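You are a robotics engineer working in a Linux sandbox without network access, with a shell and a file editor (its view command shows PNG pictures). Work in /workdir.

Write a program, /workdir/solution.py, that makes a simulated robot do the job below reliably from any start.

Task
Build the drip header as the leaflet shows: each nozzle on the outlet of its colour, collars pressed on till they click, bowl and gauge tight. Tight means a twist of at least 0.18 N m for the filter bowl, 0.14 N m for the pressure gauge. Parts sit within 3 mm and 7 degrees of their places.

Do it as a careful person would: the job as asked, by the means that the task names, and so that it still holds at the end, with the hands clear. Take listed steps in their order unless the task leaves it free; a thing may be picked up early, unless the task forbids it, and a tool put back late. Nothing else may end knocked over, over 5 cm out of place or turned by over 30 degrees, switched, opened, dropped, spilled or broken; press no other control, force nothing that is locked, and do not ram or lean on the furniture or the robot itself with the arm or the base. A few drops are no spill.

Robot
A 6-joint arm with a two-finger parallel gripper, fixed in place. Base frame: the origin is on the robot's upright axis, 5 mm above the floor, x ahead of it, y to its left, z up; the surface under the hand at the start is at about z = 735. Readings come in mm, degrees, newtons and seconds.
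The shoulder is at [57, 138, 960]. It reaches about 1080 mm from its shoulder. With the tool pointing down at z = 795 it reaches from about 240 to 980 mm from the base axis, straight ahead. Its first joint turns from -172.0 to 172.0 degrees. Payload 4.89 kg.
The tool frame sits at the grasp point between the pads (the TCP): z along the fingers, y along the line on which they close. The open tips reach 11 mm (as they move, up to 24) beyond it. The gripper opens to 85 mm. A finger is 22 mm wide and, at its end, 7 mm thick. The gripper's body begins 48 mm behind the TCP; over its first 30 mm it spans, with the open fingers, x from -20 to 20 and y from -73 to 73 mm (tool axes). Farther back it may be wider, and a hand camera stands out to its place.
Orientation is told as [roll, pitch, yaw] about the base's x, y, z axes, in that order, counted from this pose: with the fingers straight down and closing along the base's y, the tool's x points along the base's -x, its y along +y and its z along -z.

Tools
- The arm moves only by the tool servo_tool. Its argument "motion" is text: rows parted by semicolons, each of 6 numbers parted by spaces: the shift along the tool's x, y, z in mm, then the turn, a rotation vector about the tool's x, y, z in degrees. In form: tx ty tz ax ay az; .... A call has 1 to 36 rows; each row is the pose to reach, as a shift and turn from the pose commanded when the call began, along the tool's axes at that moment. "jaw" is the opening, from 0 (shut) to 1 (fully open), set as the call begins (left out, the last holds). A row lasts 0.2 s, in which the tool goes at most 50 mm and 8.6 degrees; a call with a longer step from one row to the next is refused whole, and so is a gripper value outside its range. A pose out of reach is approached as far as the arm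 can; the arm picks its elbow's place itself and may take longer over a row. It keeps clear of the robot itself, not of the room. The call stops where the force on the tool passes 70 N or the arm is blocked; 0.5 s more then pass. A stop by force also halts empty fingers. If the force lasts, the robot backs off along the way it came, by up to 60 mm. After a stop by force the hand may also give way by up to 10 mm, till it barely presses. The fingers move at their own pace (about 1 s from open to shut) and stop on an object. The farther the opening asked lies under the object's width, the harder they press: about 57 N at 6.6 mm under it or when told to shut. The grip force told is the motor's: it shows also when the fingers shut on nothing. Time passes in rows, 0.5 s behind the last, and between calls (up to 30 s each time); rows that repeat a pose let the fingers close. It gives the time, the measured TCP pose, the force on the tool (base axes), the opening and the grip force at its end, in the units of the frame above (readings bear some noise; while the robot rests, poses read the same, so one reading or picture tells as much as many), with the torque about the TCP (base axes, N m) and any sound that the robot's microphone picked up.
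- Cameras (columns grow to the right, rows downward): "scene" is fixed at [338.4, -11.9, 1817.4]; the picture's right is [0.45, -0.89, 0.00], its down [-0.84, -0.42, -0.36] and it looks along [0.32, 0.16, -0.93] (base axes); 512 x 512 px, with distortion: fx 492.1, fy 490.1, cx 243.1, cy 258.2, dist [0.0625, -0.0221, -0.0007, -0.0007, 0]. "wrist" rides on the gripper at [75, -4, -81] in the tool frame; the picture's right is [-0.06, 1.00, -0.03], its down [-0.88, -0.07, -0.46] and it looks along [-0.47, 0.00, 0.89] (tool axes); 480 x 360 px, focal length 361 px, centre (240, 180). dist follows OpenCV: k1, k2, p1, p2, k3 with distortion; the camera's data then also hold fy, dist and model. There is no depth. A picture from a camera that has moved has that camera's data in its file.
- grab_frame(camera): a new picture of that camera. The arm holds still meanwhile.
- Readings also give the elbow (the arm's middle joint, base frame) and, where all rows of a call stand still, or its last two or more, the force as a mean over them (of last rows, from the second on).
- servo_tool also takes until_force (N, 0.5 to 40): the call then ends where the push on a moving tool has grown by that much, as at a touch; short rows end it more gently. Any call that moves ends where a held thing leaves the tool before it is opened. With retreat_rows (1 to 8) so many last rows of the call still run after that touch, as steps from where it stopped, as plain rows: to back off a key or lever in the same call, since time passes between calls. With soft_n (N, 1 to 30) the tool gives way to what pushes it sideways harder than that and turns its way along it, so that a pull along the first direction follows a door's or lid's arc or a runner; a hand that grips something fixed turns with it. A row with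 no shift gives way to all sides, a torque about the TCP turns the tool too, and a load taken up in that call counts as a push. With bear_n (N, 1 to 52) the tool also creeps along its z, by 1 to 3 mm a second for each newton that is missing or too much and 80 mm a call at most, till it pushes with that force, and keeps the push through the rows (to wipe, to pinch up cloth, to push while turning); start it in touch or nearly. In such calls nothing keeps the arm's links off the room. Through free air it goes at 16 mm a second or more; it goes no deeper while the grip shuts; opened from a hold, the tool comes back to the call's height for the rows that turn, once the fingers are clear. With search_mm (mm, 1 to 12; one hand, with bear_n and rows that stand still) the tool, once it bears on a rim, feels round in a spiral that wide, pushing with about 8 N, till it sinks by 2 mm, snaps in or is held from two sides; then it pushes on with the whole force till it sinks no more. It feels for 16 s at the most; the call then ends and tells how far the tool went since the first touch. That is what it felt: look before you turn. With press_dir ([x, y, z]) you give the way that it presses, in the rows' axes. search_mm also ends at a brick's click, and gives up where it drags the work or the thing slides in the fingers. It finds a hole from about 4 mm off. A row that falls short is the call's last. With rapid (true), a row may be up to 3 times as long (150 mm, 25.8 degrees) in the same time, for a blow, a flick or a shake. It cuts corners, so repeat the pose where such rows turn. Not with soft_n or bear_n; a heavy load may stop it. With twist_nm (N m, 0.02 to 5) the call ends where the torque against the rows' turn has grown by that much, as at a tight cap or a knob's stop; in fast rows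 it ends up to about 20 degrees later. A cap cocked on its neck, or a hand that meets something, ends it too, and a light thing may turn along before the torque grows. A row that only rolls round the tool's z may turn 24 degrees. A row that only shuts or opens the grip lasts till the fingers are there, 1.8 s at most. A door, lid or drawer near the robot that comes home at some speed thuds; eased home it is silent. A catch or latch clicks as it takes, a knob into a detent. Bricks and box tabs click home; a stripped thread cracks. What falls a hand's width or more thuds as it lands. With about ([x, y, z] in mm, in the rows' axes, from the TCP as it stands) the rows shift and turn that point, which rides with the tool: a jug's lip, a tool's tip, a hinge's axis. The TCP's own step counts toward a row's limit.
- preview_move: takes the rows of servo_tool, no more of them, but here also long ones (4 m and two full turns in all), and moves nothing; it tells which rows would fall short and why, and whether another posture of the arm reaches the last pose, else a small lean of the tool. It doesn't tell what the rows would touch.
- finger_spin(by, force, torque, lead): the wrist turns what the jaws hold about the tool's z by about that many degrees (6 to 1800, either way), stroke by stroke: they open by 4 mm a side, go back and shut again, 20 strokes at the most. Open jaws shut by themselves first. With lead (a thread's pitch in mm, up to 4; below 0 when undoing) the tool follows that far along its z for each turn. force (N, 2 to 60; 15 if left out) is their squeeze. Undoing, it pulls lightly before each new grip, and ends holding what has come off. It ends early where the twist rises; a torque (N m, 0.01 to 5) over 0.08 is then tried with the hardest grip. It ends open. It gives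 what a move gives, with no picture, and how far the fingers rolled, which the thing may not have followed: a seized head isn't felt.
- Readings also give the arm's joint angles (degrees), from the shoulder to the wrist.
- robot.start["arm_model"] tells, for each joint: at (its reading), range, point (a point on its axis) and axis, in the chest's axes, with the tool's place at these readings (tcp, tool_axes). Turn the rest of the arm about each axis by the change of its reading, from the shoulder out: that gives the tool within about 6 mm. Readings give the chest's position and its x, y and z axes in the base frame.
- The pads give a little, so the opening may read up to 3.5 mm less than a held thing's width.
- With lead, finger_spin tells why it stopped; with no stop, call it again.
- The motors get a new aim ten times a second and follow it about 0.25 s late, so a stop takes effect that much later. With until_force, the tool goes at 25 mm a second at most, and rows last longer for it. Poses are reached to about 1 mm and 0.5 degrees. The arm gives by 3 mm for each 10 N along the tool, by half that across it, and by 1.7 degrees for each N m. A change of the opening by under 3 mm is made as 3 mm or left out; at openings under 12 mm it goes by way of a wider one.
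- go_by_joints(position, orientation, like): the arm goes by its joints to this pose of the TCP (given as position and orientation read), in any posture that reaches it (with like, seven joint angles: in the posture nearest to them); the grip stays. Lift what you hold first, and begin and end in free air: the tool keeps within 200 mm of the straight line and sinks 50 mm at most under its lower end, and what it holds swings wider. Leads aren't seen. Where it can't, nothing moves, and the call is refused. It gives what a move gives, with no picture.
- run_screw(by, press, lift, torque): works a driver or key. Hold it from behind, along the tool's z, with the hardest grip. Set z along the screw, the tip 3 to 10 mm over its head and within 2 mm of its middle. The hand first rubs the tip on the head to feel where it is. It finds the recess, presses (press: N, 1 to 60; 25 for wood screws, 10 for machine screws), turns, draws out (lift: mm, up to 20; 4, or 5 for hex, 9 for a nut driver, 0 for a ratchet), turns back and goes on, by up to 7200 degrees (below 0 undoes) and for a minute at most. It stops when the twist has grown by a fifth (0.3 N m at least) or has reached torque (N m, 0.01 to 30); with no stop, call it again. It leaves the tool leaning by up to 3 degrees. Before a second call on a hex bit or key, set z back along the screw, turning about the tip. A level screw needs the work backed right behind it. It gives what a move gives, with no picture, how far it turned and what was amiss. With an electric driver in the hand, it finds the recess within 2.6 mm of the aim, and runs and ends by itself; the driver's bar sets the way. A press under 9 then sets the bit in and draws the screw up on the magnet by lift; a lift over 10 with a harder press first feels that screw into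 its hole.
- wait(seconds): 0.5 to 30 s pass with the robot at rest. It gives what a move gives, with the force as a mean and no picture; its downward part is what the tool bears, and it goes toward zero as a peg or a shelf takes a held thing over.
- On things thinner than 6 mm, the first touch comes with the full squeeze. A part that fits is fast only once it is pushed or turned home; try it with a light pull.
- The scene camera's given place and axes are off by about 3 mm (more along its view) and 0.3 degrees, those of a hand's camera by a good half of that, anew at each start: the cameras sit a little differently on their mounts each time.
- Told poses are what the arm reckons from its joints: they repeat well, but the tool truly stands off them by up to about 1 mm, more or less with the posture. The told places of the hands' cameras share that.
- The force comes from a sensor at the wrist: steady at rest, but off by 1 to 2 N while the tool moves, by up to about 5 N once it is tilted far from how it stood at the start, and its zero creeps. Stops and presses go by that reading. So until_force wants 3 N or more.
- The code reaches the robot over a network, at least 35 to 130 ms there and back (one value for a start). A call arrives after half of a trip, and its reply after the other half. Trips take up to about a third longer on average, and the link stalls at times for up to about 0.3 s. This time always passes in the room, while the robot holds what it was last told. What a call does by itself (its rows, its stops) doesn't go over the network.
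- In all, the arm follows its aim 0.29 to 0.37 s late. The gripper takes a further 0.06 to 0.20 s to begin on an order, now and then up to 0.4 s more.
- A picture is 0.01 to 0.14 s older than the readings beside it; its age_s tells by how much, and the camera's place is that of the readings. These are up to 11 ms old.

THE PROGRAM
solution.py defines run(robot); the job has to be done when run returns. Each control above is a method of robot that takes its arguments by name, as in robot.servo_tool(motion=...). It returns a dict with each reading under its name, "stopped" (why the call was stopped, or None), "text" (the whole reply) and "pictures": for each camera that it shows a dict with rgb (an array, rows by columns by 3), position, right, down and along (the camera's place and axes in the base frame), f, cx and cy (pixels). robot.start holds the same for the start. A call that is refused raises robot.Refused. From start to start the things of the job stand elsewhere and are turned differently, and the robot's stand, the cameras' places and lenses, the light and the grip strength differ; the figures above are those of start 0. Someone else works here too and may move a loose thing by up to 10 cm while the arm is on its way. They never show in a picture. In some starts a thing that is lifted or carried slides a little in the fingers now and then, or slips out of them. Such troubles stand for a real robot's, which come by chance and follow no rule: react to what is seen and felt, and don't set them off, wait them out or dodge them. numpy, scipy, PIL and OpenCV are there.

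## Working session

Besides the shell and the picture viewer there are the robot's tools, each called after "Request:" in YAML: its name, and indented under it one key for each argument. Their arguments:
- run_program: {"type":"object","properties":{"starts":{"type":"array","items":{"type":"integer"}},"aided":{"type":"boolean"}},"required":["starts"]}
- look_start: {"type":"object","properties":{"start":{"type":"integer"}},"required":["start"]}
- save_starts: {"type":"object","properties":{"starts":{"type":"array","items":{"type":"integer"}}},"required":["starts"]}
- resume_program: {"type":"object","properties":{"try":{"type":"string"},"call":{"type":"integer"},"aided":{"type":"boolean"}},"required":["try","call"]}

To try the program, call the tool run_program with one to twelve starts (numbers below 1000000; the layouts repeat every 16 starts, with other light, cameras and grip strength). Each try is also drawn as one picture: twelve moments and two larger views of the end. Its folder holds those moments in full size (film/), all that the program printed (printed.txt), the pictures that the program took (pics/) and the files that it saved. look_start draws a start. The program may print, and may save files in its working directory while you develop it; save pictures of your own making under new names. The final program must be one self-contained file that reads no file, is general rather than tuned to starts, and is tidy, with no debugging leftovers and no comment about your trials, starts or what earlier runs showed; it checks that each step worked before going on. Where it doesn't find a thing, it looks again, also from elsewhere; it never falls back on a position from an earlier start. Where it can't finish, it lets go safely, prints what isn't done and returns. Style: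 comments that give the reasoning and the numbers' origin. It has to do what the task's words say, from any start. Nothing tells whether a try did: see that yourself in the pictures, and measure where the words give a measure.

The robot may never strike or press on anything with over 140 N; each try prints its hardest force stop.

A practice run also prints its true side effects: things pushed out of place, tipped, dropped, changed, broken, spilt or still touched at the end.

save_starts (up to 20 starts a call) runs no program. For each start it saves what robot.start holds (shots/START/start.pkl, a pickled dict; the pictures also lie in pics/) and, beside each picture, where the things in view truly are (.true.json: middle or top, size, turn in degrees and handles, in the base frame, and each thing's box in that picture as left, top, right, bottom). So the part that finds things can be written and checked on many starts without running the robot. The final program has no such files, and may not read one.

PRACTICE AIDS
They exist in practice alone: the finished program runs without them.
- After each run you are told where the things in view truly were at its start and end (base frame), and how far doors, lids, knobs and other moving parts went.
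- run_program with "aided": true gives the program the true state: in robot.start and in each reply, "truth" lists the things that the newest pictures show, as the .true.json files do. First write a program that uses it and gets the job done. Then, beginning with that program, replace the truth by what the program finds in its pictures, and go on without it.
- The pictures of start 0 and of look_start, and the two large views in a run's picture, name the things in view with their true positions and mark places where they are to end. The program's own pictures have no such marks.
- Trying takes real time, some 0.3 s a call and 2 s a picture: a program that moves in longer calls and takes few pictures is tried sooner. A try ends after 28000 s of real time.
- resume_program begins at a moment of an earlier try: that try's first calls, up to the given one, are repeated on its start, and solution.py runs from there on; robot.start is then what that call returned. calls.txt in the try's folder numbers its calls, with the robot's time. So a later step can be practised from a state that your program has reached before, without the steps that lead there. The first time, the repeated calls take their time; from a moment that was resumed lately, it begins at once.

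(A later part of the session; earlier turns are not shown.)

```bash
cd /workdir && cat src/e_find.py
```

```text
# --------------------------------------------------------------------------
# Finding the header, the board, the leaflet and the parts
# --------------------------------------------------------------------------

BOARD_Z_GUESS = 745.0  # the task's "about 735" for the table, plus the board; the calibration measures it


def colour_spots(view, colour, z):
    """Places on a level of the spots of one colour that are about as large as the header's dots."""
    _, _, stats, centres = cv2.connectedComponentsWithStats((view.material(colour) > 0.3).astype(np.uint8))
    places = view.on_level(centres[1:], z)
    areas = stats[1:, cv2.CC_STAT_AREA] * (np.linalg.norm(places - view.eye, axis=1) / view.f) ** 2
    return places[(areas > 80) & (areas < 600)]  # a dot has 250 mm2


def find_header(view):
    """Pose and scale of the header from its row of coloured dots, or None."""
    spots = {colour: colour_spots(view, colour, BOARD_Z_GUESS + PLATE_TOP) for colour in COLOURS}
    best, found = 0.55, None
    for first, second in itertools.combinations(COLOURS, 2):
        for a, b in itertools.product(spots[first], spots[second]):
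            scale = np.linalg.norm(b - a) / (OUTLET_X[second] - OUTLET_X[first])
            if 0.82 < scale < 1.18:
                R = turn(EZ, bearing(b - a))
                pose = Pose(a - R @ [OUTLET_X[first], DOT_Y, PLATE_TOP] * scale, R)
                pieces = header_bodies(pose, scale)
                match = np.mean([colour_agreement(pieces[f"{colour} {piece}"], [view])
                                 for colour in COLOURS for piece in ("dot", "outlet")])
                if match > best:
                    best, found = match, (pose, scale)
    return found


def calibrate(views, pose, scale):
    """Header pose, kit scale and the camera's error of place, from pictures taken from several sides."""

    def unpack(x):
        return Pose(pose.p + x[:3], turn(EZ, x[3]) @ pose.R), x[4], Pose(x[5:8], turn_vector(x[8:]))

    def model(x):
        header, size, correction = unpack(x)
        return list(header_bodies(header, size).values()), [view.told * correction for view in views]

    # The camera's spread is the task's figure: some 2 mm and 0.2 degrees.
    spread = [10, 10, 10, 2, 0.05, 2, 2, 2, 0.2, 0.2, 0.2]
    return unpack(fit_edges(model, [0, 0, 0, 0, scale, 0, 0, 0, 0, 0, 0], spread, views, (7, 5, 4, 3, 2, 1.2, 0.8, 0.8)))


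def header_agreement(pieces, views, others=()):
    """Mean match of the header's outlines with the pictures."""
    matches = np.array([edge_agreement(piece, views, [*pieces.values(), *others]) for piece in pieces.values()])
    return matches[:, 0] @ matches[:, 1] / (matches[:, 1].sum() + 1)


def sample(views, points, image):
    """Mean of image(view) at each point over the views that show it; NaN where none does."""
    total, count = np.zeros(len(points)), np.zeros(len(points))
    for view in views:
        pixels = view.project(points)
        shown = view.read(view.free, pixels)
        total += shown * view.read(image(view), pixels)
        count += shown
    return np.where(count > 0, total / np.maximum(count, 1), np.nan)


def board_colour(views, header):
    points = header(lattice((-200, 200), (55, 85), (0, 0), step=5))  # the bare strip behind the header
    return np.nanmedian([sample(views, points, lambda view: view.rgb[..., k]) for k in range(3)], axis=1)


def find_board(views, header):
    """The board's rim in the header's frame: where, going outward, grey gives way to wood."""

    def rim(axis, first, last, across):
        steps = np.linspace(first, last, round(abs(last - first)) + 1)
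        points = np.zeros((len(steps), len(across), 3))
        points[..., axis], points[..., 1 - axis] = steps[:, None], across
        grey = sample(views, header(points.reshape(-1, 3)), lambda view: view.material("grey"))
        # Grey parts may lie against the rim, so three quarters of a line have to be grey.
        return steps[np.nansum(grey.reshape(len(steps), -1) - 0.75, axis=1).cumsum().argmax()]

    across = np.linspace(-40, 125, 34)
    left, right = rim(0, -220, -TABLE_HALF_LENGTH, across), rim(0, 220, TABLE_HALF_LENGTH, across)
    along = np.concatenate([np.linspace(left + 10, -220, 30), np.linspace(220, right - 10, 30)])
    return np.array([[left, rim(1, 0, -150, along)], [right, rim(1, 60, 230, along)]])


def find_leaflet(views, world):
    """Pose of the sheet's lower edge: a pale strip of the sheet's width with wood before and beside it."""
    cell, corner = 4.0, np.array([-TABLE_HALF_LENGTH, world.board[1, 1] + 10])
    xs, ys = np.arange(corner[0], TABLE_HALF_LENGTH, cell), np.arange(corner[1], 450, cell)
    points = np.stack([*np.meshgrid(xs, ys), np.full((len(ys), len(xs)), -BOARD_THICKNESS)], -1)
    pale = sample(views, world.frame(points.reshape(-1, 3)), lambda view: view.material("grey"))
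    pale = np.nan_to_num(pale - 0.5).reshape(len(ys), len(xs)).astype(np.float32)
    half = LEAFLET_WIDTH / 2
    offsets = np.stack(np.meshgrid(np.arange(-65, 66), np.arange(-35, 36)), -1) * cell
    best = -math.inf, None
    for yaw in range(-30, 31):
        x, y = np.moveaxis(offsets @ turn(EZ, yaw)[:2, :2], -1, 0)
        pattern = np.where((np.abs(x) < half) & (y > 0), 1, -1) * ((np.abs(x) < half + 40) & (np.abs(y) < 20))
        match = cv2.filter2D(pale, -1, pattern.astype(np.float32), borderType=cv2.BORDER_CONSTANT)
        row, col = np.unravel_index(match.argmax(), match.shape)
        if match[row, col] > best[0]:
            best = match[row, col], Pose((xs[col], ys[row], -BOARD_THICKNESS), turn(EZ, yaw))
    return world.frame * best[1]


def resting(shape, tilt, azimuth, spot, scale):
    """The shape at rest on a level top, with its middle above the spot."""
    axis = heading(azimuth) * math.sin(math.radians(tilt)) + EZ * math.cos(math.radians(tilt))
    body = Body(shape, Pose(spot - axis * shape.middle * scale, frame_about(axis)), scale)
    return body.placed(body.pose.shifted(EZ * (spot[2] - body.rims()[:, 2].min())))


def views_of(point, views, most=4):
    """The nearest views that have the point well in sight."""
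    around = point + np.array([(0, 0, 0), (10, 0, 0), (-10, 0, 0), (0, 10, 0), (0, -10, 0)])
    return sorted((view for view in views if view.shows(around).all()),
                  key=lambda view: np.linalg.norm(view.eye - point))[:most]


def promising_spots(kind, spots, views, world):
    """Those of the spots where the pictures show the part's colour or, for a grey part, clutter."""
    shape = SHAPES[kind]
    tint = {"cartridge": "orange"}.get(kind, kind.split()[0])

    def sign(view):
        span = shape.span * view.f * abs(view.camera.axis[2]) / (view.eye[2] - world.board_z)  # in pixels
        if tint in TINTS:
            return view.material(tint) - 0.4
        if kind == "bowl":  # its middle is clear plastic; the black nut and cap lie around it
            return cv2.blur(view.material("black"), (round(1.6 * span),) * 2) - 0.12
        return view.clutter(2 * math.ceil(0.2 * span)) - 0.11

    middles = np.vstack([spots + EZ * height * world.scale for height in (shape.radius, shape.middle)])
    return spots[(sample(views, middles, sign) > 0).reshape(2, -1).any(0)]  # lying or standing


def slide_over(shape, tilts, spots, views, scale):
    """Tries the shape at these tilts, in all headings, on some neighbouring spots; gives (match, body) pairs."""
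    middle, blur, guesses = spots.mean(0), 1.5 if shape.span < 30 else 2.5, []
    sweep = 180 if shape.reversible else 360

    def patches(image, pixels, shifts):
        return cv2.remap(image, (pixels + shifts[:, None]).astype(np.float32), None, cv2.INTER_LINEAR)

    for tilt in tilts:
        for azimuth in np.linspace(0, sweep, 1 + int(sweep * math.sin(math.radians(tilt)) / 13), endpoint=False):
            body = resting(shape, tilt, azimuth, middle, scale)
            edge = colour = 0
            for view in views:
                points, tangents, skin, material = body.outline(view.eye)
                shifts = view.project(spots - middle + body.centre) - view.project(body.centre)
                pixels, normals = view.normals(*(rows[::1 + len(points) // 70] for rows in (points, tangents)))
                seen = patches(view.edges(blur), pixels, shifts).reshape(len(spots), -1)
                edge = edge + seen @ doubled(normals).ravel() / len(pixels)
                skin, material = (rows[::1 + len(skin) // 25] for rows in (skin, material))
                for name in set(material):
                    colour = colour + patches(view.material(name), view.project(skin[material == name]), shifts).sum(1) / len(skin)
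            match = edge * colour / len(views) ** 2
            for _ in range(2):  # two parts of a kind may stand side by side
                best = match.argmax()
                guesses.append((match[best], body.placed(body.pose.shifted(spots[best] - middle))))
                match = match * (np.linalg.norm(spots - spots[best], axis=1) > 1.5 * shape.radius)
    return guesses


def guesses_for(kind, tilts, views, world, area, taken):
    """Rough poses for one kind of part, best first, without near repeats."""
    shape = SHAPES[kind]
    step = 2.5 if shape.span < 30 else 4.0
    spots = world.spots(step)
    spots = promising_spots(kind, spots[area(spots)], views, world)
    for body in taken:
        spots = spots[np.linalg.norm((spots - body.centre)[:, :2], axis=1) > (body.shape.radius + shape.radius) / 2]
    tiles = np.floor(spots / [20 * step, 20 * step, 2]) @ [1, 1e3, 1e6]
    guesses, kept = [], []
    for tile in np.unique(tiles):
        group = spots[tiles == tile]
        near = views_of(group.mean(0) + EZ * shape.radius, views, 3)
        if near:
            guesses += [guess for guess in slide_over(shape, tilts, group, near, world.scale) if guess[0] > 0.1]
    for _, body in sorted(guesses, key=lambda guess: -guess[0]):
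        if not any(np.linalg.norm(body.centre - other.centre) < 0.3 * body.span
                   and angle(body.pose.axis, other.pose.axis) < 15 for other in kept):
            kept.append(body)
    return kept


# Least match of edges. Real parts reach 0.45 to 0.85, print and clutter about 0.3. Bright steel mirrors the
# table and loses some of its outline, so gauge and strainer get by with less.
FAIR_MATCH = {kind: {"gauge": 0.26, "strainer": 0.35}.get(kind, 0.4) for kind in SHAPES}
GOOD_MATCH = 0.55


def evidence(body, views, others, least=0.0):
    """How much of the pictures the body explains; 0 if they don't bear it out."""
    edges, length = edge_agreement(body, views, others)
    if edges < max(least, FAIR_MATCH[body.kind]) or length < 2 * body.shape.span:
        return 0.0
    colour = colour_agreement(body, views, others)
    return (edges - 0.2) * length * min(colour, 0.8) if colour > 0.4 else 0.0


def find_parts(views, world, area, known=()):
    """The parts that rest in an area (a test on spots), apart from fitted and `known` ones; clearest first."""
    fixed = [*world.assembly, *known]
    kinds = [kind for kind in SHAPES if KIT[kind] > sum(body.kind == kind for body in world.fitted)]
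    parts, candidates = [], []
    for upright in (True, False):  # most parts stand, and a standing part needs no search of headings
        for kind in kinds:
            tilts = [tilt for tilt in SHAPES[kind].rests if (tilt < 30) == upright]
            for guess in guesses_for(kind, tilts, views, world, area, [*known, *parts])[:12 * KIT[kind]]:
                near = views_of(guess.centre, views)
                if near and not any(guess.overlaps(other) for other in fixed + parts):
                    body = fit_body(guess, near, np.geomspace(max(3, guess.span / 8), 0.8, 7), shift=4.0, lean=12.0)
                    candidates.append((evidence(body, near, fixed) * world.likelihood(body), body, near))
        for worth, body, near in sorted(candidates, key=lambda candidate: -candidate[0]):
            if worth and not any(body.overlaps(other) for other in fixed + parts) \
                    and evidence(body, near, fixed + parts, GOOD_MATCH * upright):
                parts.append(body)
    return parts
```

```bash
cd /workdir && cat src/f_arm.py src/g_plan.py
```

```text
# --------------------------------------------------------------------------
# Moving the arm
# --------------------------------------------------------------------------

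ROW_MM, ROW_DEGREES = 45.0, 8.0  # a little under what servo_tool allows in one row


class Arm:
    """The robot's controls, in terms of poses."""

    def __init__(self, robot):
        self.robot, self.kinematics = robot, Kinematics(robot.start)
        self._note(robot.start)
        self.mount = self.pose.inverse() * camera_pose(robot.start["pictures"]["wrist"])
        self.correction = Pose()  # the camera's true place in its told frame
        self.grey = 140.0         # the board's colour; a middle grey till it has been seen

    def _note(self, reply):
        self.reply, self.pose = reply, told_pose(reply)
        self.force, self.gap = np.array(reply["force"], float), reply["finger_gap"]
        return reply

    @property
    def joints(self):
        return np.delete(self.reply["joint angles"], 2)  # the third reading is a place holder

    def call(self, control, **arguments):
        return self._note(getattr(self.robot, control)(**arguments))

    def rows(self, rows, **options):
        return self.call("servo_tool", motion="; ".join(" ".join(f"{v:.2f}" for v in row) for row in rows), **options)

    def follow(self, poses, **options):
        """One row for each pose; returns why the arm was stopped, or None."""
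        for first in range(0, len(poses), 20):  # 20 rows turn less than 180 degrees
            rows = [[*self.pose.local(pose.p), *self.pose.rotation_to(pose)] for pose in poses[first:first + 20]]
            if self.rows(rows, **options)["stopped"]:
                return self.reply["stopped"]
        return None

    def line(self, goal, step=ROW_MM, **options):
        """Straight to the goal, `step` mm a row."""
        count = math.ceil(max(np.linalg.norm(goal.p - self.pose.p) / step,
                              np.linalg.norm(self.pose.rotation_to(goal)) / ROW_DEGREES, 1))
        return self.follow([self.pose.toward(goal, (i + 1) / count) for i in range(count)] + [goal], **options)

    def settle(self, goal):
        """Takes out what it can of a move's miss; the motors' aim changes in steps of a millimetre."""
        for _ in range(3):
            if np.linalg.norm((goal.p - self.pose.p)[:2]) > 0.55:
                self.line(goal)

    def feel(self, goal, step=4.0, force=6.0):
        """Straight to the goal, but no farther than a touch; tells whether there was one."""
        return bool(self.line(goal, step, until_force=force))

    def stay(self, count, **options):
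        return self.rows([np.zeros(6)] * count, **options)

    def ease_off(self, resting_force):
        """Takes the push off the tool: the arm is sprung by 0.3 mm for each newton."""
        self.line(self.pose.shifted(EZ * 0.3 * max(0.0, self.force[2] - resting_force[2])))

    def jaw(self, gap):
        self.stay(1, jaw=float(np.clip(gap / FULL_GAP, 0, 1)))

    def view(self):
        picture = self.robot.grab_frame(camera="wrist")["pictures"]["wrist"]
        return View(picture, self.mount, self.gap, self.correction, self.grey)

    def looking_at(self, point, distance, azimuth, slant):
        """Tool pose that has the camera look at a point, toward an azimuth and `slant` degrees off the plumb."""
        along = heading(azimuth) * math.sin(math.radians(slant)) - EZ * math.cos(math.radians(slant))
        right = heading(azimuth + 90)
        return Pose(point - distance * along, np.column_stack([right, cross(along, right), along])) * self.mount.inverse()

    def _leg(self, start, start_joints, goal):
        """Poses on a straight line, turned the way the joints allow; None if it leaves the arm's reach."""
        solved = self.kinematics.solve(goal)
        if solved is None:
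            return None
        change = solved[0] - start_joints

        def pose_at(share):
            return Pose(start.p + share * (goal.p - start.p), self.kinematics.forward(start_joints + share * change).R)

        marks = [pose_at(share) for share in np.linspace(0, 1, 9)]
        turning = 8 * max(np.linalg.norm(a.rotation_to(b)) for a, b in zip(marks, marks[1:]))
        count = math.ceil(max(np.linalg.norm(goal.p - start.p) / ROW_MM, 1.05 * turning / ROW_DEGREES, 1))
        poses = [pose_at((i + 1) / count) for i in range(count)]
        solutions = [self.kinematics.solve(pose, margin=1.5) for pose in poses]
        if any(s is None for s in solutions) or \
                np.abs(np.diff([start_joints] + [s[0] for s in solutions], axis=0)).max() > 45:
            return None
        return poses

    def _raised(self, pose, lift, pull):
        inward = unit((self.kinematics.foot - pose.p) * [1, 1, 0])
        return pose.shifted(lift * EZ + pull * inward)

    def route(self, goal, obstacles, boxes):
        """Rows to the goal that keep clear of the room: direct if that is safe, else up and over."""
        start = self.pose

        def room(pose):
            return obstacles.clearance(pose, boxes, 20, margin=0)

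        wanted = min(room(start), room(goal)) - 2 if obstacles else 0
        top = max(start.p[2], goal.p[2])
        for lift, pull in [(None, 0)] + list(itertools.product((0, 50, 110, 190), (0, 70, 160))):
            stops = [goal] if lift is None else [self._raised(start, top + lift - start.p[2], pull),
                                                 self._raised(goal, top + lift - goal.p[2], pull), goal]
            poses, here, joints = [], start, self.joints
            for stop in stops:
                leg = self._leg(here, joints, stop)
                if leg is None:
                    break
                poses += leg + [stop]  # the repeated row keeps the arm from cutting the corner
                here, joints = stop, self.kinematics.solve(stop)[0]
            else:
                halves = [a.toward(b, 0.5) for a, b in zip([start] + poses, poses)]
                if obstacles is None or all(room(pose) >= wanted for pose in poses + halves):
                    return poses
        return None

    def travel(self, goal, obstacles, boxes=None):
        poses = self.route(goal, obstacles, hand_boxes(self.gap) if boxes is None else boxes)
        if poses is None:
            raise Trouble("no clear way for the arm")
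        if self.follow(poses):
            raise Trouble("the arm was stopped on its way: " + str(self.reply["stopped"]))


# --------------------------------------------------------------------------
# Choosing grips and places to set a part down
#
# Parts are fitted from a top grip, with the fingers along their axis. The hand
# can't lie flat on the table, so a part that lies is taken with a slanted hand,
# stood up on a free spot with the hand slanted the other way, and taken anew.
# --------------------------------------------------------------------------

MOST_SLANT = 63.0  # of the tool from the plumb; beyond it the gripper's housing meets the table
LEAST_ROOM, AMPLE_ROOM = 0.8, 3.5  # round the fingers; poses are reached to about 1 mm
APPROACH = 45.0  # length of the slow, straight way to and from a grip

# Height of the fingertips on a part in its top grip: deep, yet clear of what the part goes on or into.
TOP_GRIP = {"cartridge": 35, "bowl": 52, "gauge": 13, "strainer": 15, "collar": 6, "nozzle": 15}

Grip = namedtuple("Grip", "tool width slant merit")  # tool: its pose in the part's frame
Grasp = namedtuple("Grasp", "body grip tool opening way")  # way: the direction in which the hand backs off


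@functools.lru_cache(maxsize=None)
def grips_of(shape, scale):
    """The ways to hold a part across one of its walls, with the tool at any slant to its axis."""
    grips, skin = [], Body(shape, Pose(), scale).points()
    top = TOP_GRIP[KIND_OF[shape].split()[-1]]
    for (radius, low, high), slant in itertools.product(shape.walls, np.arange(-172.5, 181, 7.5)):
        width = 2 * radius * scale
        tip, boxes = tip_reach(width), hand_boxes(width, padded=True)
        line = np.outer(np.arange(low * scale, high * scale), EZ)  # where the pads can touch, a point for each mm
        wider = skin[np.hypot(skin[:, 0], skin[:, 1]) > width / 2 + 0.8]
        R = turn(EY, -slant) @ FINGERS_DOWN
        if slant == 0:
            places = [(0, top + more) for more in (0, 3, 6)]
        else:
            places = itertools.product(np.sign(slant) * np.array([-2, 0, 2, 4.5, 8]), range(low - 8, high + 9, 4))
        for beyond, height in places:  # of the middle of the fingertips' edge: past the axis, and along it
            tool = Pose(np.array([beyond, 0, height * scale]) - tip * R[:, 2], R)
            x, _, z = tool.local(line).T
            inside = np.minimum(11 - np.abs(x), 18 - np.abs(z - tip + 18))  # the pads are 22 by 36 mm
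            contact = (inside > 0).sum()
            if contact < 9 or inside.max() < 3:
                continue
            if len(wider) and box_distances(boxes[:6], tool.local(wider)).min() < 1.5:
                continue
            if box_distances(boxes[6:], tool.local(skin[::3])).min() < 1:
                continue
            lever = abs(line[inside > 0, 2].mean() - shape.middle * scale)
            merit = min(contact, 16) / 8 + min(inside.max(), 6) / 2 - lever / 25 if slant else (top - height) / 6
            grips.append(Grip(tool, width, slant, merit))
    return grips


class Planner:
    """Plans the handling of one part among all the others."""

    def __init__(self, world, kinematics, without=()):
        self.world, self.kinematics = world, kinematics
        self.obstacles = Obstacles(world, kinematics, without)
        self._spots = None

    def _room_for(self, grasp):
        """Least clearance with the fingers shut, and open along the way in."""
        tool, opened = grasp.tool, hand_boxes(grasp.opening, padded=True)
        room = self.obstacles.clearance(tool, hand_boxes(grasp.grip.width, padded=True), AMPLE_ROOM)
        skin = grasp.body.points()[::2]
        for back in (0, 8, 20, APPROACH):
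            if room >= LEAST_ROOM:
                pose = tool.shifted(back * grasp.way)
                room = min(self.obstacles.clearance(pose, opened, room), box_distances(opened[:6], pose.local(skin)).min())
        return room

    def _options(self, body, slants):
        """(merit, grasp) for all grips at the allowed slants, turned about the part's axis; best first."""
        options = []
        outward = unit((body.centre - self.kinematics.foot) * [1, 1, 0])
        grips = [grip for grip in grips_of(body.shape, body.scale) if slants(abs(grip.slant))]
        for end, roll in itertools.product([body, body.reversed()][:1 + body.shape.reversible], range(0, 360, 10)):
            end = end.placed(Pose(end.pose.p, frame_about(end.pose.axis, EZ) @ turn(EZ, roll)))
            closing = end.pose.R[:, 1]
            if abs(closing[2]) > 0.45:
                continue
            way = unit(EZ - closing[2] * closing)
            for grip in grips:
                pointing = end.pose.R @ grip.tool.axis
                if -pointing[2] > math.cos(math.radians(MOST_SLANT)):
                    tool = end.pose * grip.tool
                    # Best are level jaws, an upright hand, little to turn, and the camera on the robot's side.
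                    merit = grip.merit - 3 * abs(closing[2]) - pointing[2] - (grip.slant / 60) ** 2 * (abs(grip.slant) < 65) \
                        - 0.1 * tool.R[:, 0] @ outward
                    options.append((merit, Grasp(end, grip, tool, None, way)))
        return sorted(options, key=lambda option: -option[0])

    def grasp(self, body, slants, usable=lambda grip: True):
        """The best grasp, weighing a millimetre of room like one unit of merit; None if there is none."""
        best, found = -math.inf, None
        for merit, grasp in self._options(body, slants):
            if merit + AMPLE_ROOM <= best:
                break
            if self.kinematics.solve(grasp.tool) is None:
                continue
            widths = {grasp.grip.width + 12, grasp.grip.width + 6, 2 * round(body.shape.radius * body.scale) + 8}
            for opening in sorted(widths, reverse=True):
                room = self._room_for(grasp._replace(opening=opening))
                if room >= LEAST_ROOM and merit + room > best and usable(grasp.grip):
                    best, found = merit + room, grasp._replace(opening=opening)
                if room >= AMPLE_ROOM or room < -4:
                    break
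        return found

    def free_spots(self):
        """Level spots in easy reach, those with the most room round them first."""
        if self._spots is None:
            world, obstacles = self.world, self.obstacles
            spots = world.frame(lattice((-480, 480), (-180, 120), (0, 0), step=30))
            spots[:, 2] = world.floor(spots)
            tall = obstacles.centres[:, 2] > world.board_z + 1
            apart = np.linalg.norm((spots[:, None] - obstacles.centres[tall])[..., :2], axis=2) - obstacles.radii[tall]
            reach = np.linalg.norm((spots - self.kinematics.foot)[:, :2], axis=1)
            merit = np.minimum(apart.min(1), 110) - 0.2 * np.abs(reach - 600)
            fit = (np.abs(world.over_board(spots)) > 45) & (apart.min(1) > 45) & (np.abs(reach - 600) < 250)
            self._spots = []
            for spot in spots[fit][np.argsort(-merit[fit])]:
                if len(self._spots) < 8 and all(np.linalg.norm(spot - other) > 80 for other in self._spots):
                    self._spots.append(spot)
        return self._spots

    def placings(self, held, tilt):
        """Tool poses that set the held part (a body in the tool's frame) down at this tilt; roomy ones first."""
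        axis = turn(EY, tilt)[:, 2]
        level = min((frame_about(axis, side * EY) @ frame_about(held.pose.axis, EY).T for side in (1, -1)),
                    key=lambda R: R[2, 2])  # jaws level, fingers downward
        part = held.moved(Pose(R=level))
        tool = Pose(-np.array([*part.centre[:2], part.rims()[:, 2].min()]), level)
        boxes = hand_boxes(2 * held.shape.radius * held.scale + 12, padded=True)
        shut = hand_boxes(2 * held.shape.walls[0][0] * held.scale)
        if angle(tool.axis, -EZ) > MOST_SLANT + 5 or tool(box_corners(np.vstack([boxes, shut])))[..., 2].min() < LEAST_ROOM:
            return
        for wanted in (15, 2):
            for spot in self.free_spots():
                poses = [Pose(spot, turn(EZ, azimuth)) * tool for azimuth in range(0, 360, 15)]
                poses = [(self.kinematics.solve(pose, margin=7), pose) for pose in poses]
                # A wrist near the middle of its range is the least likely to get in its own way.
                for _, pose in sorted((item for item in poses if item[0]),
                                      key=lambda item: abs(item[0][0][4] - 90) + 0.3 * abs(item[0][0][5])):
                    if self.obstacles.clearance(pose, boxes, 1) > 0.5 and all(
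                            self.obstacles.clearance(pose.shifted(up * EZ), boxes, wanted) >= wanted for up in (15, 80)):
                        yield pose

    def can_place(self, body, tilt):
        """A test on grips: whether the part can be set down at this tilt from them."""
        known = {}

        def test(grip):
            if id(grip) not in known:
                known[id(grip)] = next(self.placings(body.placed(grip.tool.inverse()), tilt), None) is not None
            return known[id(grip)]

        return test

    def next_move(self, body, last_resort=True):
        """(grasp, tilt to set the part down at), with None for the tilt if it is a top grip; None if there is no way."""
        grasp = self.grasp(body, lambda slant: slant == 0)
        if grasp:
            return grasp, None
        grasp = self.grasp(body, lambda slant: 0 < slant < MOST_SLANT, self.can_place(body, 0))
        if grasp:
            return grasp, 0
        if last_resort:  # upside down, hemmed in or pointing the wrong way: lay it where it is easy to get at
            lying = float(np.median([tilt for tilt in body.shape.rests if 80 < tilt < 110]))
            grasp = self.grasp(body, lambda slant: slant > 25, self.can_place(body, lying))
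            if grasp:
                return grasp, lying
        return None
```

```bash
cd /workdir && cat t_mech.py && cat dv.py && cat e10.py && cat e11.py && cat t_collect.py && cat show_truth.py mont.py
```

```text
def say(a,tag,h=None):
    r=a.reply
    extra=[l[:90] for l in r['text'].split('\n') if not l.startswith(('time','position','orientation','force:','torque:','finger_gap','gripper_force','joint','elbow','chest','mean force','stopped'))]
    b=(W.header.local((a.pose*h).p)/W.scale).round(1) if h is not None else W.header.local(a.pose.p).round(1)
    print(tag,r['time'],b,'yaw',round(bearing(a.pose.R[:,1])-bearing(W.header.R[:,1]),1),'F',r['force'],'T',r['torque'][2],'gap',r['finger_gap'],r['gripper_force'],(r['stopped'] or '')[:60],extra or '')
def run(robot):
    global W
    np.set_printoptions(precision=2,suppress=True,linewidth=170)
    a=Arm(robot); truth={}
    print(a.kinematics.limits.tolist())
    for t in robot.start['truth']: truth[t['name'],tuple(t['centre'])]=t
    H=HH; s=SS; yaw=bearing(H.R[:,0])
    V=[]
    for x,az,el in [(75,90,28),(75,0,28),(20,180,28),(-100,180,28),(-100,90,5),(-60,90,50),(-110,0,28)]:
        a.travel(a.looking_at(H([x,0,40]),280,yaw+az,el),None); V.append(a.view())
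    def model(x):
        corr=Pose(x[5:8],turn_vector(x[8:11]))
        return list(header_bodies(Pose(H.p+x[:3],turn(EZ,x[3])@H.R),x[4]).values()),[v.told*corr for v in V]
    x=fit_edges(model,[0,0,0,0,s,0,0,0,0,0,0],[10,10,10,2,.05,2,2,2,.2,.2,.2],V,(4,3,2,1.2,.8,.8))
    H=Pose(H.p+x[:3],turn(EZ,x[3])@H.R); s=x[4]; a.correction=Pose(x[5:8],turn_vector(x[8:11]))
    W=World(H,s); W.board=np.array([[-415,-48],[422,145.]]); W.leaflet=H*Pose([58,245,-8],turn(EZ,4))
    def kind(n):
        if 'nozzle' in n: return n.split()[0]+' nozzle'
        k=n.split()[-1]; return k if k in SHAPES else None
    parts={}
    for t in truth.values():
        k=kind(t['name'])
        if k:
            b=Body(SHAPES[k],Pose(np.array(t['centre'])-EZ*SHAPES[k].middle*s),s); W.loose.append(b)
            if not t['tilt']: parts.setdefault(k,[]).append(b)
    def down(az): return turn(EZ,az)@FINGERS_DOWN
    def refit():
        vs=[]
        for x,az,el in [(75,90,28),(20,180,28)]:
            a.travel(a.looking_at(W.header([x,0,40]),280,yaw+az,el),Obstacles(W,a.kinematics)); vs.append(a.view())
        H=W.header
        def m(x): return list(header_bodies(Pose(H.p+x[:3],turn(EZ,x[3])@H.R),s).values()),[v.camera for v in vs]
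        x=fit_edges(m,np.zeros(4),[5,5,1,3],vs,(5,3,2,1.2,.8),list(W.fitted.values())); print('header moved',x)
        W.header=Pose(H.p+x[:3],turn(EZ,x[3])@H.R); W.pieces=header_bodies(W.header,s)
    def fetch(k,tipz,width,under,x,seat,place_az,off=(0,0)):
        H=W.header
        b=parts[k].pop(0); O=Obstacles(W,a.kinematics); vs=[]
        for az in (-40,40):
            a.travel(a.looking_at(b.centre,220,bearing(b.centre)+az,28),O); vs.append(a.view())
        W.loose=[u for u in W.loose if u is not b]; b0=b; b=fit_body(b,vs,lean=.01); print('=====',k,b.centre-b0.centre)
        O=Obstacles(W,a.kinematics); g=width*s; op=2*b.shape.radius*s+10
        p=b.at(tipz)+EZ*tip_reach(g)
        az=max(range(-90,91,15),key=lambda az:O.clearance(Pose(p,down(az)),hand_boxes(op))-abs(az)*.01)
        G=Pose(p,down(az))
        a.travel(G.shifted(EZ*70),O); a.jaw(op); a.line(G,20)
        a.jaw(g-under); say(a,'shut')
        held=a.pose.inverse()*b.pose; held.p[1]=0
        a.line(G.shifted(EZ*130),25)
        T=Pose(H(np.array([x+off[0],off[1],seat])*s),np.eye(3)); R=down(bearing(H.R[:,0])+place_az)
        hov=Pose(T.p+EZ*12-R@held.p,R)
        a.travel(hov.shifted(EZ*70),Obstacles(W,a.kinematics)); a.line(hov,20); v=a.view()
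        hb=fit_body(b.placed(a.pose*held),[v],shift=1.0,lean=1.5); h2=a.pose.inverse()*hb.pose; print('held',held.p,h2.p,h2.axis)
        def m2(x): return list(header_bodies(H.shifted(x),s).values()),[v.camera]
        d=fit_edges(m2,np.zeros(3),[1,1,1],[v],(2,1.2,.8),[hb,*W.fitted.values()]); print('hdr',d)
        hov=Pose(T.p+d+EZ*4-R@h2.p,R); a.line(hov); say(a,'hover',h2)
        return b,h2,hov
    def fitted(k,x,z): W.fitted[k,x]=Body(SHAPES[k],Pose(W.header(np.array([x,0,z])*s)),s)
    def screw(h,width,stroke,tight,first):
        for i in range(14):
            n=math.ceil(stroke/15)
            a.rows([[0,0,0,0,0,stroke*(j+1)/n] for j in range(n)],bear_n=10,twist_nm=0.09); say(a,'run',h)
            if a.reply['stopped']: break
            a.jaw(width*s+8); a.rows([[0,0,0,0,0,-stroke*(j+1)/n] for j in range(n)]+[[0,0,0,0,0,-stroke]]); a.jaw(width*s-4); 
        a.view(); a.jaw(0)
        a.rows([np.zeros(6)]*6,bear_n=30); say(a,'press',h)
        for i in range(4):
            a.rows([[0,0,0,0,0,2*(j+1)] for j in range(20)],bear_n=30,twist_nm=tight); say(a,'tight',h)
            if a.reply['stopped']: break
        a.rows([np.zeros(6)]*3); say(a,'still',h)
        a.rows([[0,0,-8,0,0,0]]*2); say(a,'ease',h)
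        a.jaw(width*s+10); say(a,'open',h); a.line(a.pose.shifted(EZ*90))
    b,h,hov=fetch('cartridge',38,26,3,FILTER_X,SPIGOT_TOP,0)
    a.line(hov.shifted(-EZ*36),5,until_force=5); say(a,'in',h)
    a.jaw(45); a.line(a.pose.shifted(EZ*90)); a.jaw(85)
    b,h,hov=fetch('bowl',55,40.3,4,FILTER_X,FILTER_TOP+60,80)
    a.line(hov.shifted(-EZ*90),6,until_force=5); say(a,'in',h)
    screw(h,40.3,160,0.25,0); fitted('bowl',FILTER_X,48); a.jaw(85); refit()
    b,h,hov=fetch('gauge',15,42,4,GAUGE_X,STUD_TOP,45)
    a.line(hov.shifted(-EZ*25),4,until_force=5); say(a,'in',h); a.view()
    screw(h,42,90,0.2,0); fitted('gauge',GAUGE_X,52); a.jaw(85); refit()
    for c,off in (('red',(0,0)),('blue',(1.2,0)),('green',(0,2))):
        b,h,hov=fetch('strainer',22,16.5,3,OUTLET_X[c],OUTLET_TOP,180,off)
        a.line(hov.shifted(-EZ*40),4,until_force=5); say(a,'in',h); a.view()
        if W.header.local((a.pose*h).p)[2]/s>60:
            a.rows([np.zeros(6)]*4,bear_n=8,search_mm=3); say(a,'search',h)
            a.line(a.pose.shifted(-EZ*40),4,until_force=5); say(a,'in',h); a.view()
        a.jaw(30); a.line(a.pose.shifted(EZ*70)); a.view(); fitted('strainer',OUTLET_X[c],44); a.jaw(85)
    for c,off in (('red',(0,0)),('blue',(1.2,0))):
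        b,h,hov=fetch(c+' nozzle',18,17.8,3,OUTLET_X[c],75,180,off)
        a.line(hov.shifted(-EZ*25),4,until_force=5); say(a,'in',h); a.view()
        a.jaw(35); a.line(a.pose.shifted(EZ*70)); a.view(); fitted(c+' nozzle',OUTLET_X[c],65.5); a.jaw(85)
    for c,off in (('red',(0,0)),('blue',(1.2,0))):
        b,h,hov=fetch('collar',10,33,4,OUTLET_X[c],115,180,off)
        a.line(hov.shifted(-EZ*75),5,until_force=5); say(a,'in',h); a.view(); a.jaw(0)
        for f in (15,30,45,52):
            a.rows([np.zeros(6)]*6,bear_n=f); say(a,'bear%d'%f,h)
        a.view(); a.rows([[0,0,-15,0,0,0]]*2); say(a,'ease',h)
        a.jaw(45); a.line(a.pose.shifted(EZ*70)); a.view(); fitted('collar',OUTLET_X[c],55); a.jaw(85)
    refit()
HH=Pose([647.0, 128.0, 748.0],turn(EZ,-49));SS=0.96
from sol import *
import pickle,time
np.set_printoptions(precision=2,suppress=True,linewidth=170)
SETS=(0,2,4,5,6,8,10,11,12,13,14)
def kind(n):
    if 'nozzle' in n: return n.split()[0]+' nozzle'
    k=n.split()[-1]; return k if k in SHAPES else None
def dataset(i):
    rec,tr=pickle.load(open(f'/workdir/data/{i}.pkl','rb'))
    mount=told_pose(rec[0]).inverse()*camera_pose(rec[0]['pictures']['wrist'])
    h=[t for t in tr if 'pipe' in t['name']][0]
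    H=Pose([*h['centre'][:2],h['foot_top_z'][0]],turn(EZ,h['yaw']))
    parts=[]
    for t in tr:
        if kind(t['name']) and all(np.linalg.norm(np.array(t['centre'])-u['centre'])>15 for u in parts): parts.append(t)
    return rec,mount,H,h['size'][0]/410,parts
def draw(view,bodies,k=2,others=(),box=None,col=(255,0,255)):
    im=cv2.resize(np.clip(view.rgb[:,:,::-1],0,255).astype(np.uint8),None,fx=k,fy=k,interpolation=cv2.INTER_CUBIC)
    im[cv2.resize(view.free,None,fx=k,fy=k,interpolation=0)==0]//=np.array([1,2,1],np.uint8)
    for b in bodies:
        P,_=visible_edges(view,b,[*bodies,*others])
        for u in (view.project(P)+.5)*k-.5:
            cv2.circle(im,tuple(int(round(x)) for x in u),0 if k<3 else 1,col,-1)
    if box is not None:
        c,w=box; u=((view.project(c)+.5)*k).astype(int); w=int(w*k)
        im=np.pad(im,((2*w,2*w),(2*w,2*w),(0,0))); u=np.clip(u,-w,np.array(im.shape[1::-1])-3*w)+2*w; im=im[u[1]-w:u[1]+w,u[0]-w:u[0]+w]
    return im[::-1,::-1].copy()
def grid(ims,cols,size=None):
    if size: ims=[cv2.resize(i,(size,size),interpolation=cv2.INTER_AREA) for i in ims]
    ims=list(ims)
    while len(ims)%cols: ims.append(ims[0]*0)
    return np.vstack([np.hstack(ims[i:i+cols]) for i in range(0,len(ims),cols)])
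def calib(views,H,s,reaches=(4,3,2,1.2,.8,.8)):
    def model(x):
        corr=Pose(x[5:8],turn_vector(x[8:11]))
        return list(header_bodies(Pose(H.p+x[:3],turn(EZ,x[3])@H.R),x[4]).values()),[v.told*corr for v in views]
    x=fit_edges(model,[0,0,0,0,s,0,0,0,0,0,0],[10,10,10,2,.05,2,2,2,.2,.2,.2],views,reaches)
    return Pose(H.p+x[:3],turn(EZ,x[3])@H.R),x[4],Pose(x[5:8],turn_vector(x[8:11])),x
CAL=pickle.load(open('/workdir/data/cal.pkl','rb'))
def load(i):
    rec,mount,H,s,parts=dataset(i); c=CAL[i]; H=Pose(c[0],c[1]); s=float(c[2]); corr=Pose(c[3],c[4])
    V={}
    for r in rec[1:]:
        if 'wrist' in r['pictures']: V.setdefault(r['name'].rstrip('0123456789').split()[0],[]).append(View(r['pictures']['wrist'],mount,85,corr))
    return V,H,s,parts,rec
def near_views(V,c,n=4,maxd=1e9):
    vs=[v for v in V if v.shows(np.array([c+d for d in ([20,0,0],[-20,0,0],[0,20,0],[0,-20,0])])).all() and v.camera.local(c)[2]>50]
    vs.sort(key=lambda v:np.linalg.norm(v.eye-c)); return vs[:n]
def gt(i,s): return [(k,Body(SHAPES[k],Pose(p,R),s)) for k,p,R in pickle.load(open('/workdir/data/gt.pkl','rb'))[i]]
NAME={id(v):k for k,v in SHAPES.items()}
def setup(i):
    V,H,s,parts,rec=load(i); g=board_colour(V['cal'],H)
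    for v in V['sur']+V['close']: v.grey=np.float32(g)
    W=World(H,s); W.board=find_board(V['sur'],H); W.leaflet=find_leaflet(V['sur'],W)
    return V,W,gt(i,s)
from dv import *
import sys,sol
err=[]
for i in (list(map(int,sys.argv[1:])) or SETS):
    V,W,G=setup(i); fixed=list(W.pieces.values()); B=[g for _,g in G]; t=time.time()
    def cmp(P,G,tag,vv):
        for b in P:
            m=[g for kk,g in G if kk==b.kind and np.linalg.norm(g.centre-b.centre)<4 and (angle(g.pose.axis,b.pose.axis)<12 or b.shape.reversible and angle(g.pose.axis,b.pose.axis)>168)]
            vs=views_of(b.centre,vv); e,l=edge_agreement(b,vs,fixed+P); c=colour_agreement(b,vs,fixed+P)
            if m:
                G=[x for x in G if x[1] is not m[0]]; a=angle(m[0].pose.axis,b.pose.axis)
                if tag!='sur' and len(vs)>1: err.append([*(b.centre-m[0].centre),min(a,180-a)])
            else: print(i,tag,'F',b.kind,W.frame.local(b.centre).round(),round(b.tilt),round(e,2),round(l),round(c,2),len(vs))
        return G
    for k,g in cmp(find_parts(V['sur'],W,lambda p:np.ones(len(p),bool)),G,'sur',V['sur']): print(i,'sur MISS',k,W.frame.local(g.centre).round(),round(g.tilt))
    t1=time.time()
    for j,(k,g) in enumerate(G):
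        vv=views_of(g.centre,V['close'],9); vv.sort(key=lambda v:np.linalg.norm(v.project(g.centre)-v.middle)); vv=vv[:2]
        if any(x[1] is g for x in cmp(find_parts(vv,W,lambda p:np.linalg.norm((p-g.centre)[:,:2],axis=1)<70),G,'close',vv)): print(i,'close MISS',k,W.frame.local(g.centre).round(),round(g.tilt))
    print(i,round(t1-t),round(time.time()-t1))
print(np.percentile(np.abs(err),[50,90,99,100],axis=0))
from dv import *
import sys
K=Kinematics(pickle.load(open('shots/0/start.pkl','rb')))
for i in (list(map(int,sys.argv[1:])) or SETS):
    V,W,G=setup(i); W.loose=[g for _,g in G]; T=time.time()
    for k,g in sorted(G,key=lambda x:(['cartridge','bowl','gauge','strainer','nozzle','collar'].index(x[0].split()[-1]),x[1].tilt)):
        t=time.time(); P=Planner(W,K,[g]); m=P.next_move(g); t=time.time()-t
        if m is None: print(i,k,W.frame.local(g.centre).round(),round(g.tilt),'NONE',round(t,1))
        else:
            gr,tilt=m; room=P._room_for(gr)
            if tilt is not None or room<3.4: print(i,k,W.frame.local(g.centre).round(),round(g.tilt),'->',tilt,'slant',gr.grip.slant,'tooltilt',round(angle(gr.tool.axis,-EZ)),'merit',round(gr.grip.merit,1),'room',round(room,1),'open',round(gr.opening-gr.grip.width),round(t,1))
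        W.loose.remove(g)
import pickle
class Arm:
    def __init__(s,robot):
        s.r=robot; s.take(robot.start); s.n=0; s.k=Kinematics(robot.start)
        pc=robot.start['pictures']['wrist']
        s.mount=s.pose.inverse()*Pose(pc['position'],np.column_stack([pc['right'],pc['down'],pc['along']]))
        s.rec=[]; s.truth={}
    def take(s,d):
        s.d=d; s.pose=told_pose(d); return d
    def move(s,T,**k):
        if T is None: return
        j=s.d['joint angles']; q0=np.array(j[:2]+j[3:]); q1=s.k.solve(T)[0]; p0=s.pose.p
        fine=[Pose(p0+t*(T.p-p0),s.k.forward(q0+t*(q1-q0)).R) for t in np.linspace(0,1,21)]
        n=int(max(1,np.ceil(np.linalg.norm(T.p-p0)/45),np.ceil(max(np.linalg.norm(u.rotation_to(v)) for u,v in zip(fine,fine[1:]))*20/8)))
        path=[Pose(p0+t*(T.p-p0),s.k.forward(q0+t*(q1-q0)).R) for t in np.arange(1,n+1)/n]+[T]
        while path:
            c,path=path[:20],path[20:]
            s.take(s.r.servo_tool(motion='; '.join(' '.join('%.2f'%v for v in np.r_[s.pose.local(P.p),s.pose.rotation_to(P)]) for P in c),**k))
    def pic(s,name,cam='wrist'):
        d=s.r.grab_frame(camera=cam); d['name']=name; d['move']=dict(s.d); s.rec.append(dict(d))
        for t in d.get('truth',[]): s.truth[t['name'],tuple(t['centre'])]=t
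    def look(s,t,dist,az,el):
        for k in range(12):
            a=az+(bearing(t-s.k.foot)-az)*min(1,k/8); e=el+3*k
            al=heading(a)*math.sin(math.radians(e))-EZ*math.cos(math.radians(e))
            right=heading(a+90)
            C=Pose(t-al*dist,np.column_stack([right,cross(al,right),al]))
            T=C*s.mount.inverse()
            if s.k.solve(T) is not None: return T
        print('no pose',t)
def run(robot):
    a=Arm(robot)
    d=dict(robot.start); d['name']='start'; a.rec.append(d)
    
    a.move(a.look(np.array([560,230,740.]),500,35,10)); a.pic('over')
    a.pic('scene','scene')
    h=[t for t in a.truth.values() if 'pipe' in t['name']]
    if h: h=h[0]; H=Pose([*h['centre'][:2],h['foot_top_z'][0]],turn(EZ,h['yaw']))
    else:
        h=[t for t in a.truth.values() if 'board' in t['name']][0]; H=Pose([*h['centre'][:2],h['foot_top_z'][1]],turn(EZ,h['yaw'])); H=H.shifted(-50*H.R[:,1])
    yaw=h['yaw']
    for i,(x,az,el) in enumerate([(75,90,28),(75,0,28),(20,180,28),(-100,180,28),(-100,90,5),(-60,90,50),(-110,0,28)]):
        a.move(a.look(H([x,0,40]),280,yaw+az,el)); a.pic('cal%d'%i)
    i=0
    for y,xs in ((-70,[-420,-280,-140,0,140,280,420]),(110,[440,300,150,0,-150,-300,-440])):
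        for x in xs:
            a.move(a.look(H([x,y,0]),350,yaw+90,12 if y<0 else 22)); a.pic('sur%d'%i); i+=1
    seen=[]
    for t in sorted(a.truth.values(),key=lambda t:H.local(t['centre'])[0]):
        c=np.array(t['centre'])
        if not any(w in t['name'] for w in ('nozzle','collar','strainer','filter','gauge')) or any(np.linalg.norm(c-u)<15 for u in seen): continue
        seen.append(c)
        for az in (-40,40):
            a.move(a.look(c,240,bearing(c)+az,28)); a.pic('close '+t['name'])
    pickle.dump((a.rec,list(a.truth.values())),open('rec.pkl','wb'))
import sys
from dv import *
for i in map(int,sys.argv[1:]):
    rec,mount,H,s,parts=dataset(i)
    print(i,H.p,round(bearing(H.R[:,0])),round(s,3))
    for t in parts: print('  ',kind(t['name']),H.local(t['centre']).round(),'tilt',t.get('tilt'),'r',round(np.hypot(*t['centre'][:2])))
import sys,cv2,numpy as np,pickle
# usage: mont.py out cols scale files...
out,cols,sc=sys.argv[1],int(sys.argv[2]),float(sys.argv[3])
ims=[]
for f in sys.argv[4:]:
    if f.endswith('.pkl'):
        d=pickle.load(open(f,'rb')); d=d.get('pictures',{'x':d}); im=list(d.values())[0]['rgb'][:,:,::-1].copy()
    else: im=cv2.imread(f)
    im=im[::-1,::-1].copy() if "FLIP" in __import__("os").environ else im
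    im=cv2.resize(im,None,fx=sc,fy=sc,interpolation=cv2.INTER_CUBIC if sc>1 else cv2.INTER_AREA)
    cv2.putText(im,f.split('/')[-1][:24],(3,14),0,0.45,(255,0,255),1)
    ims.append(im)
h=max(i.shape[0] for i in ims);w=max(i.shape[1] for i in ims)
rows=-(-len(ims)//cols);M=np.zeros((rows*h,cols*w,3),np.uint8)
for k,i in enumerate(ims): M[k//cols*h:k//cols*h+i.shape[0],k%cols*w:k%cols*w+i.shape[1]]=i
cv2.imwrite(out,M)
```

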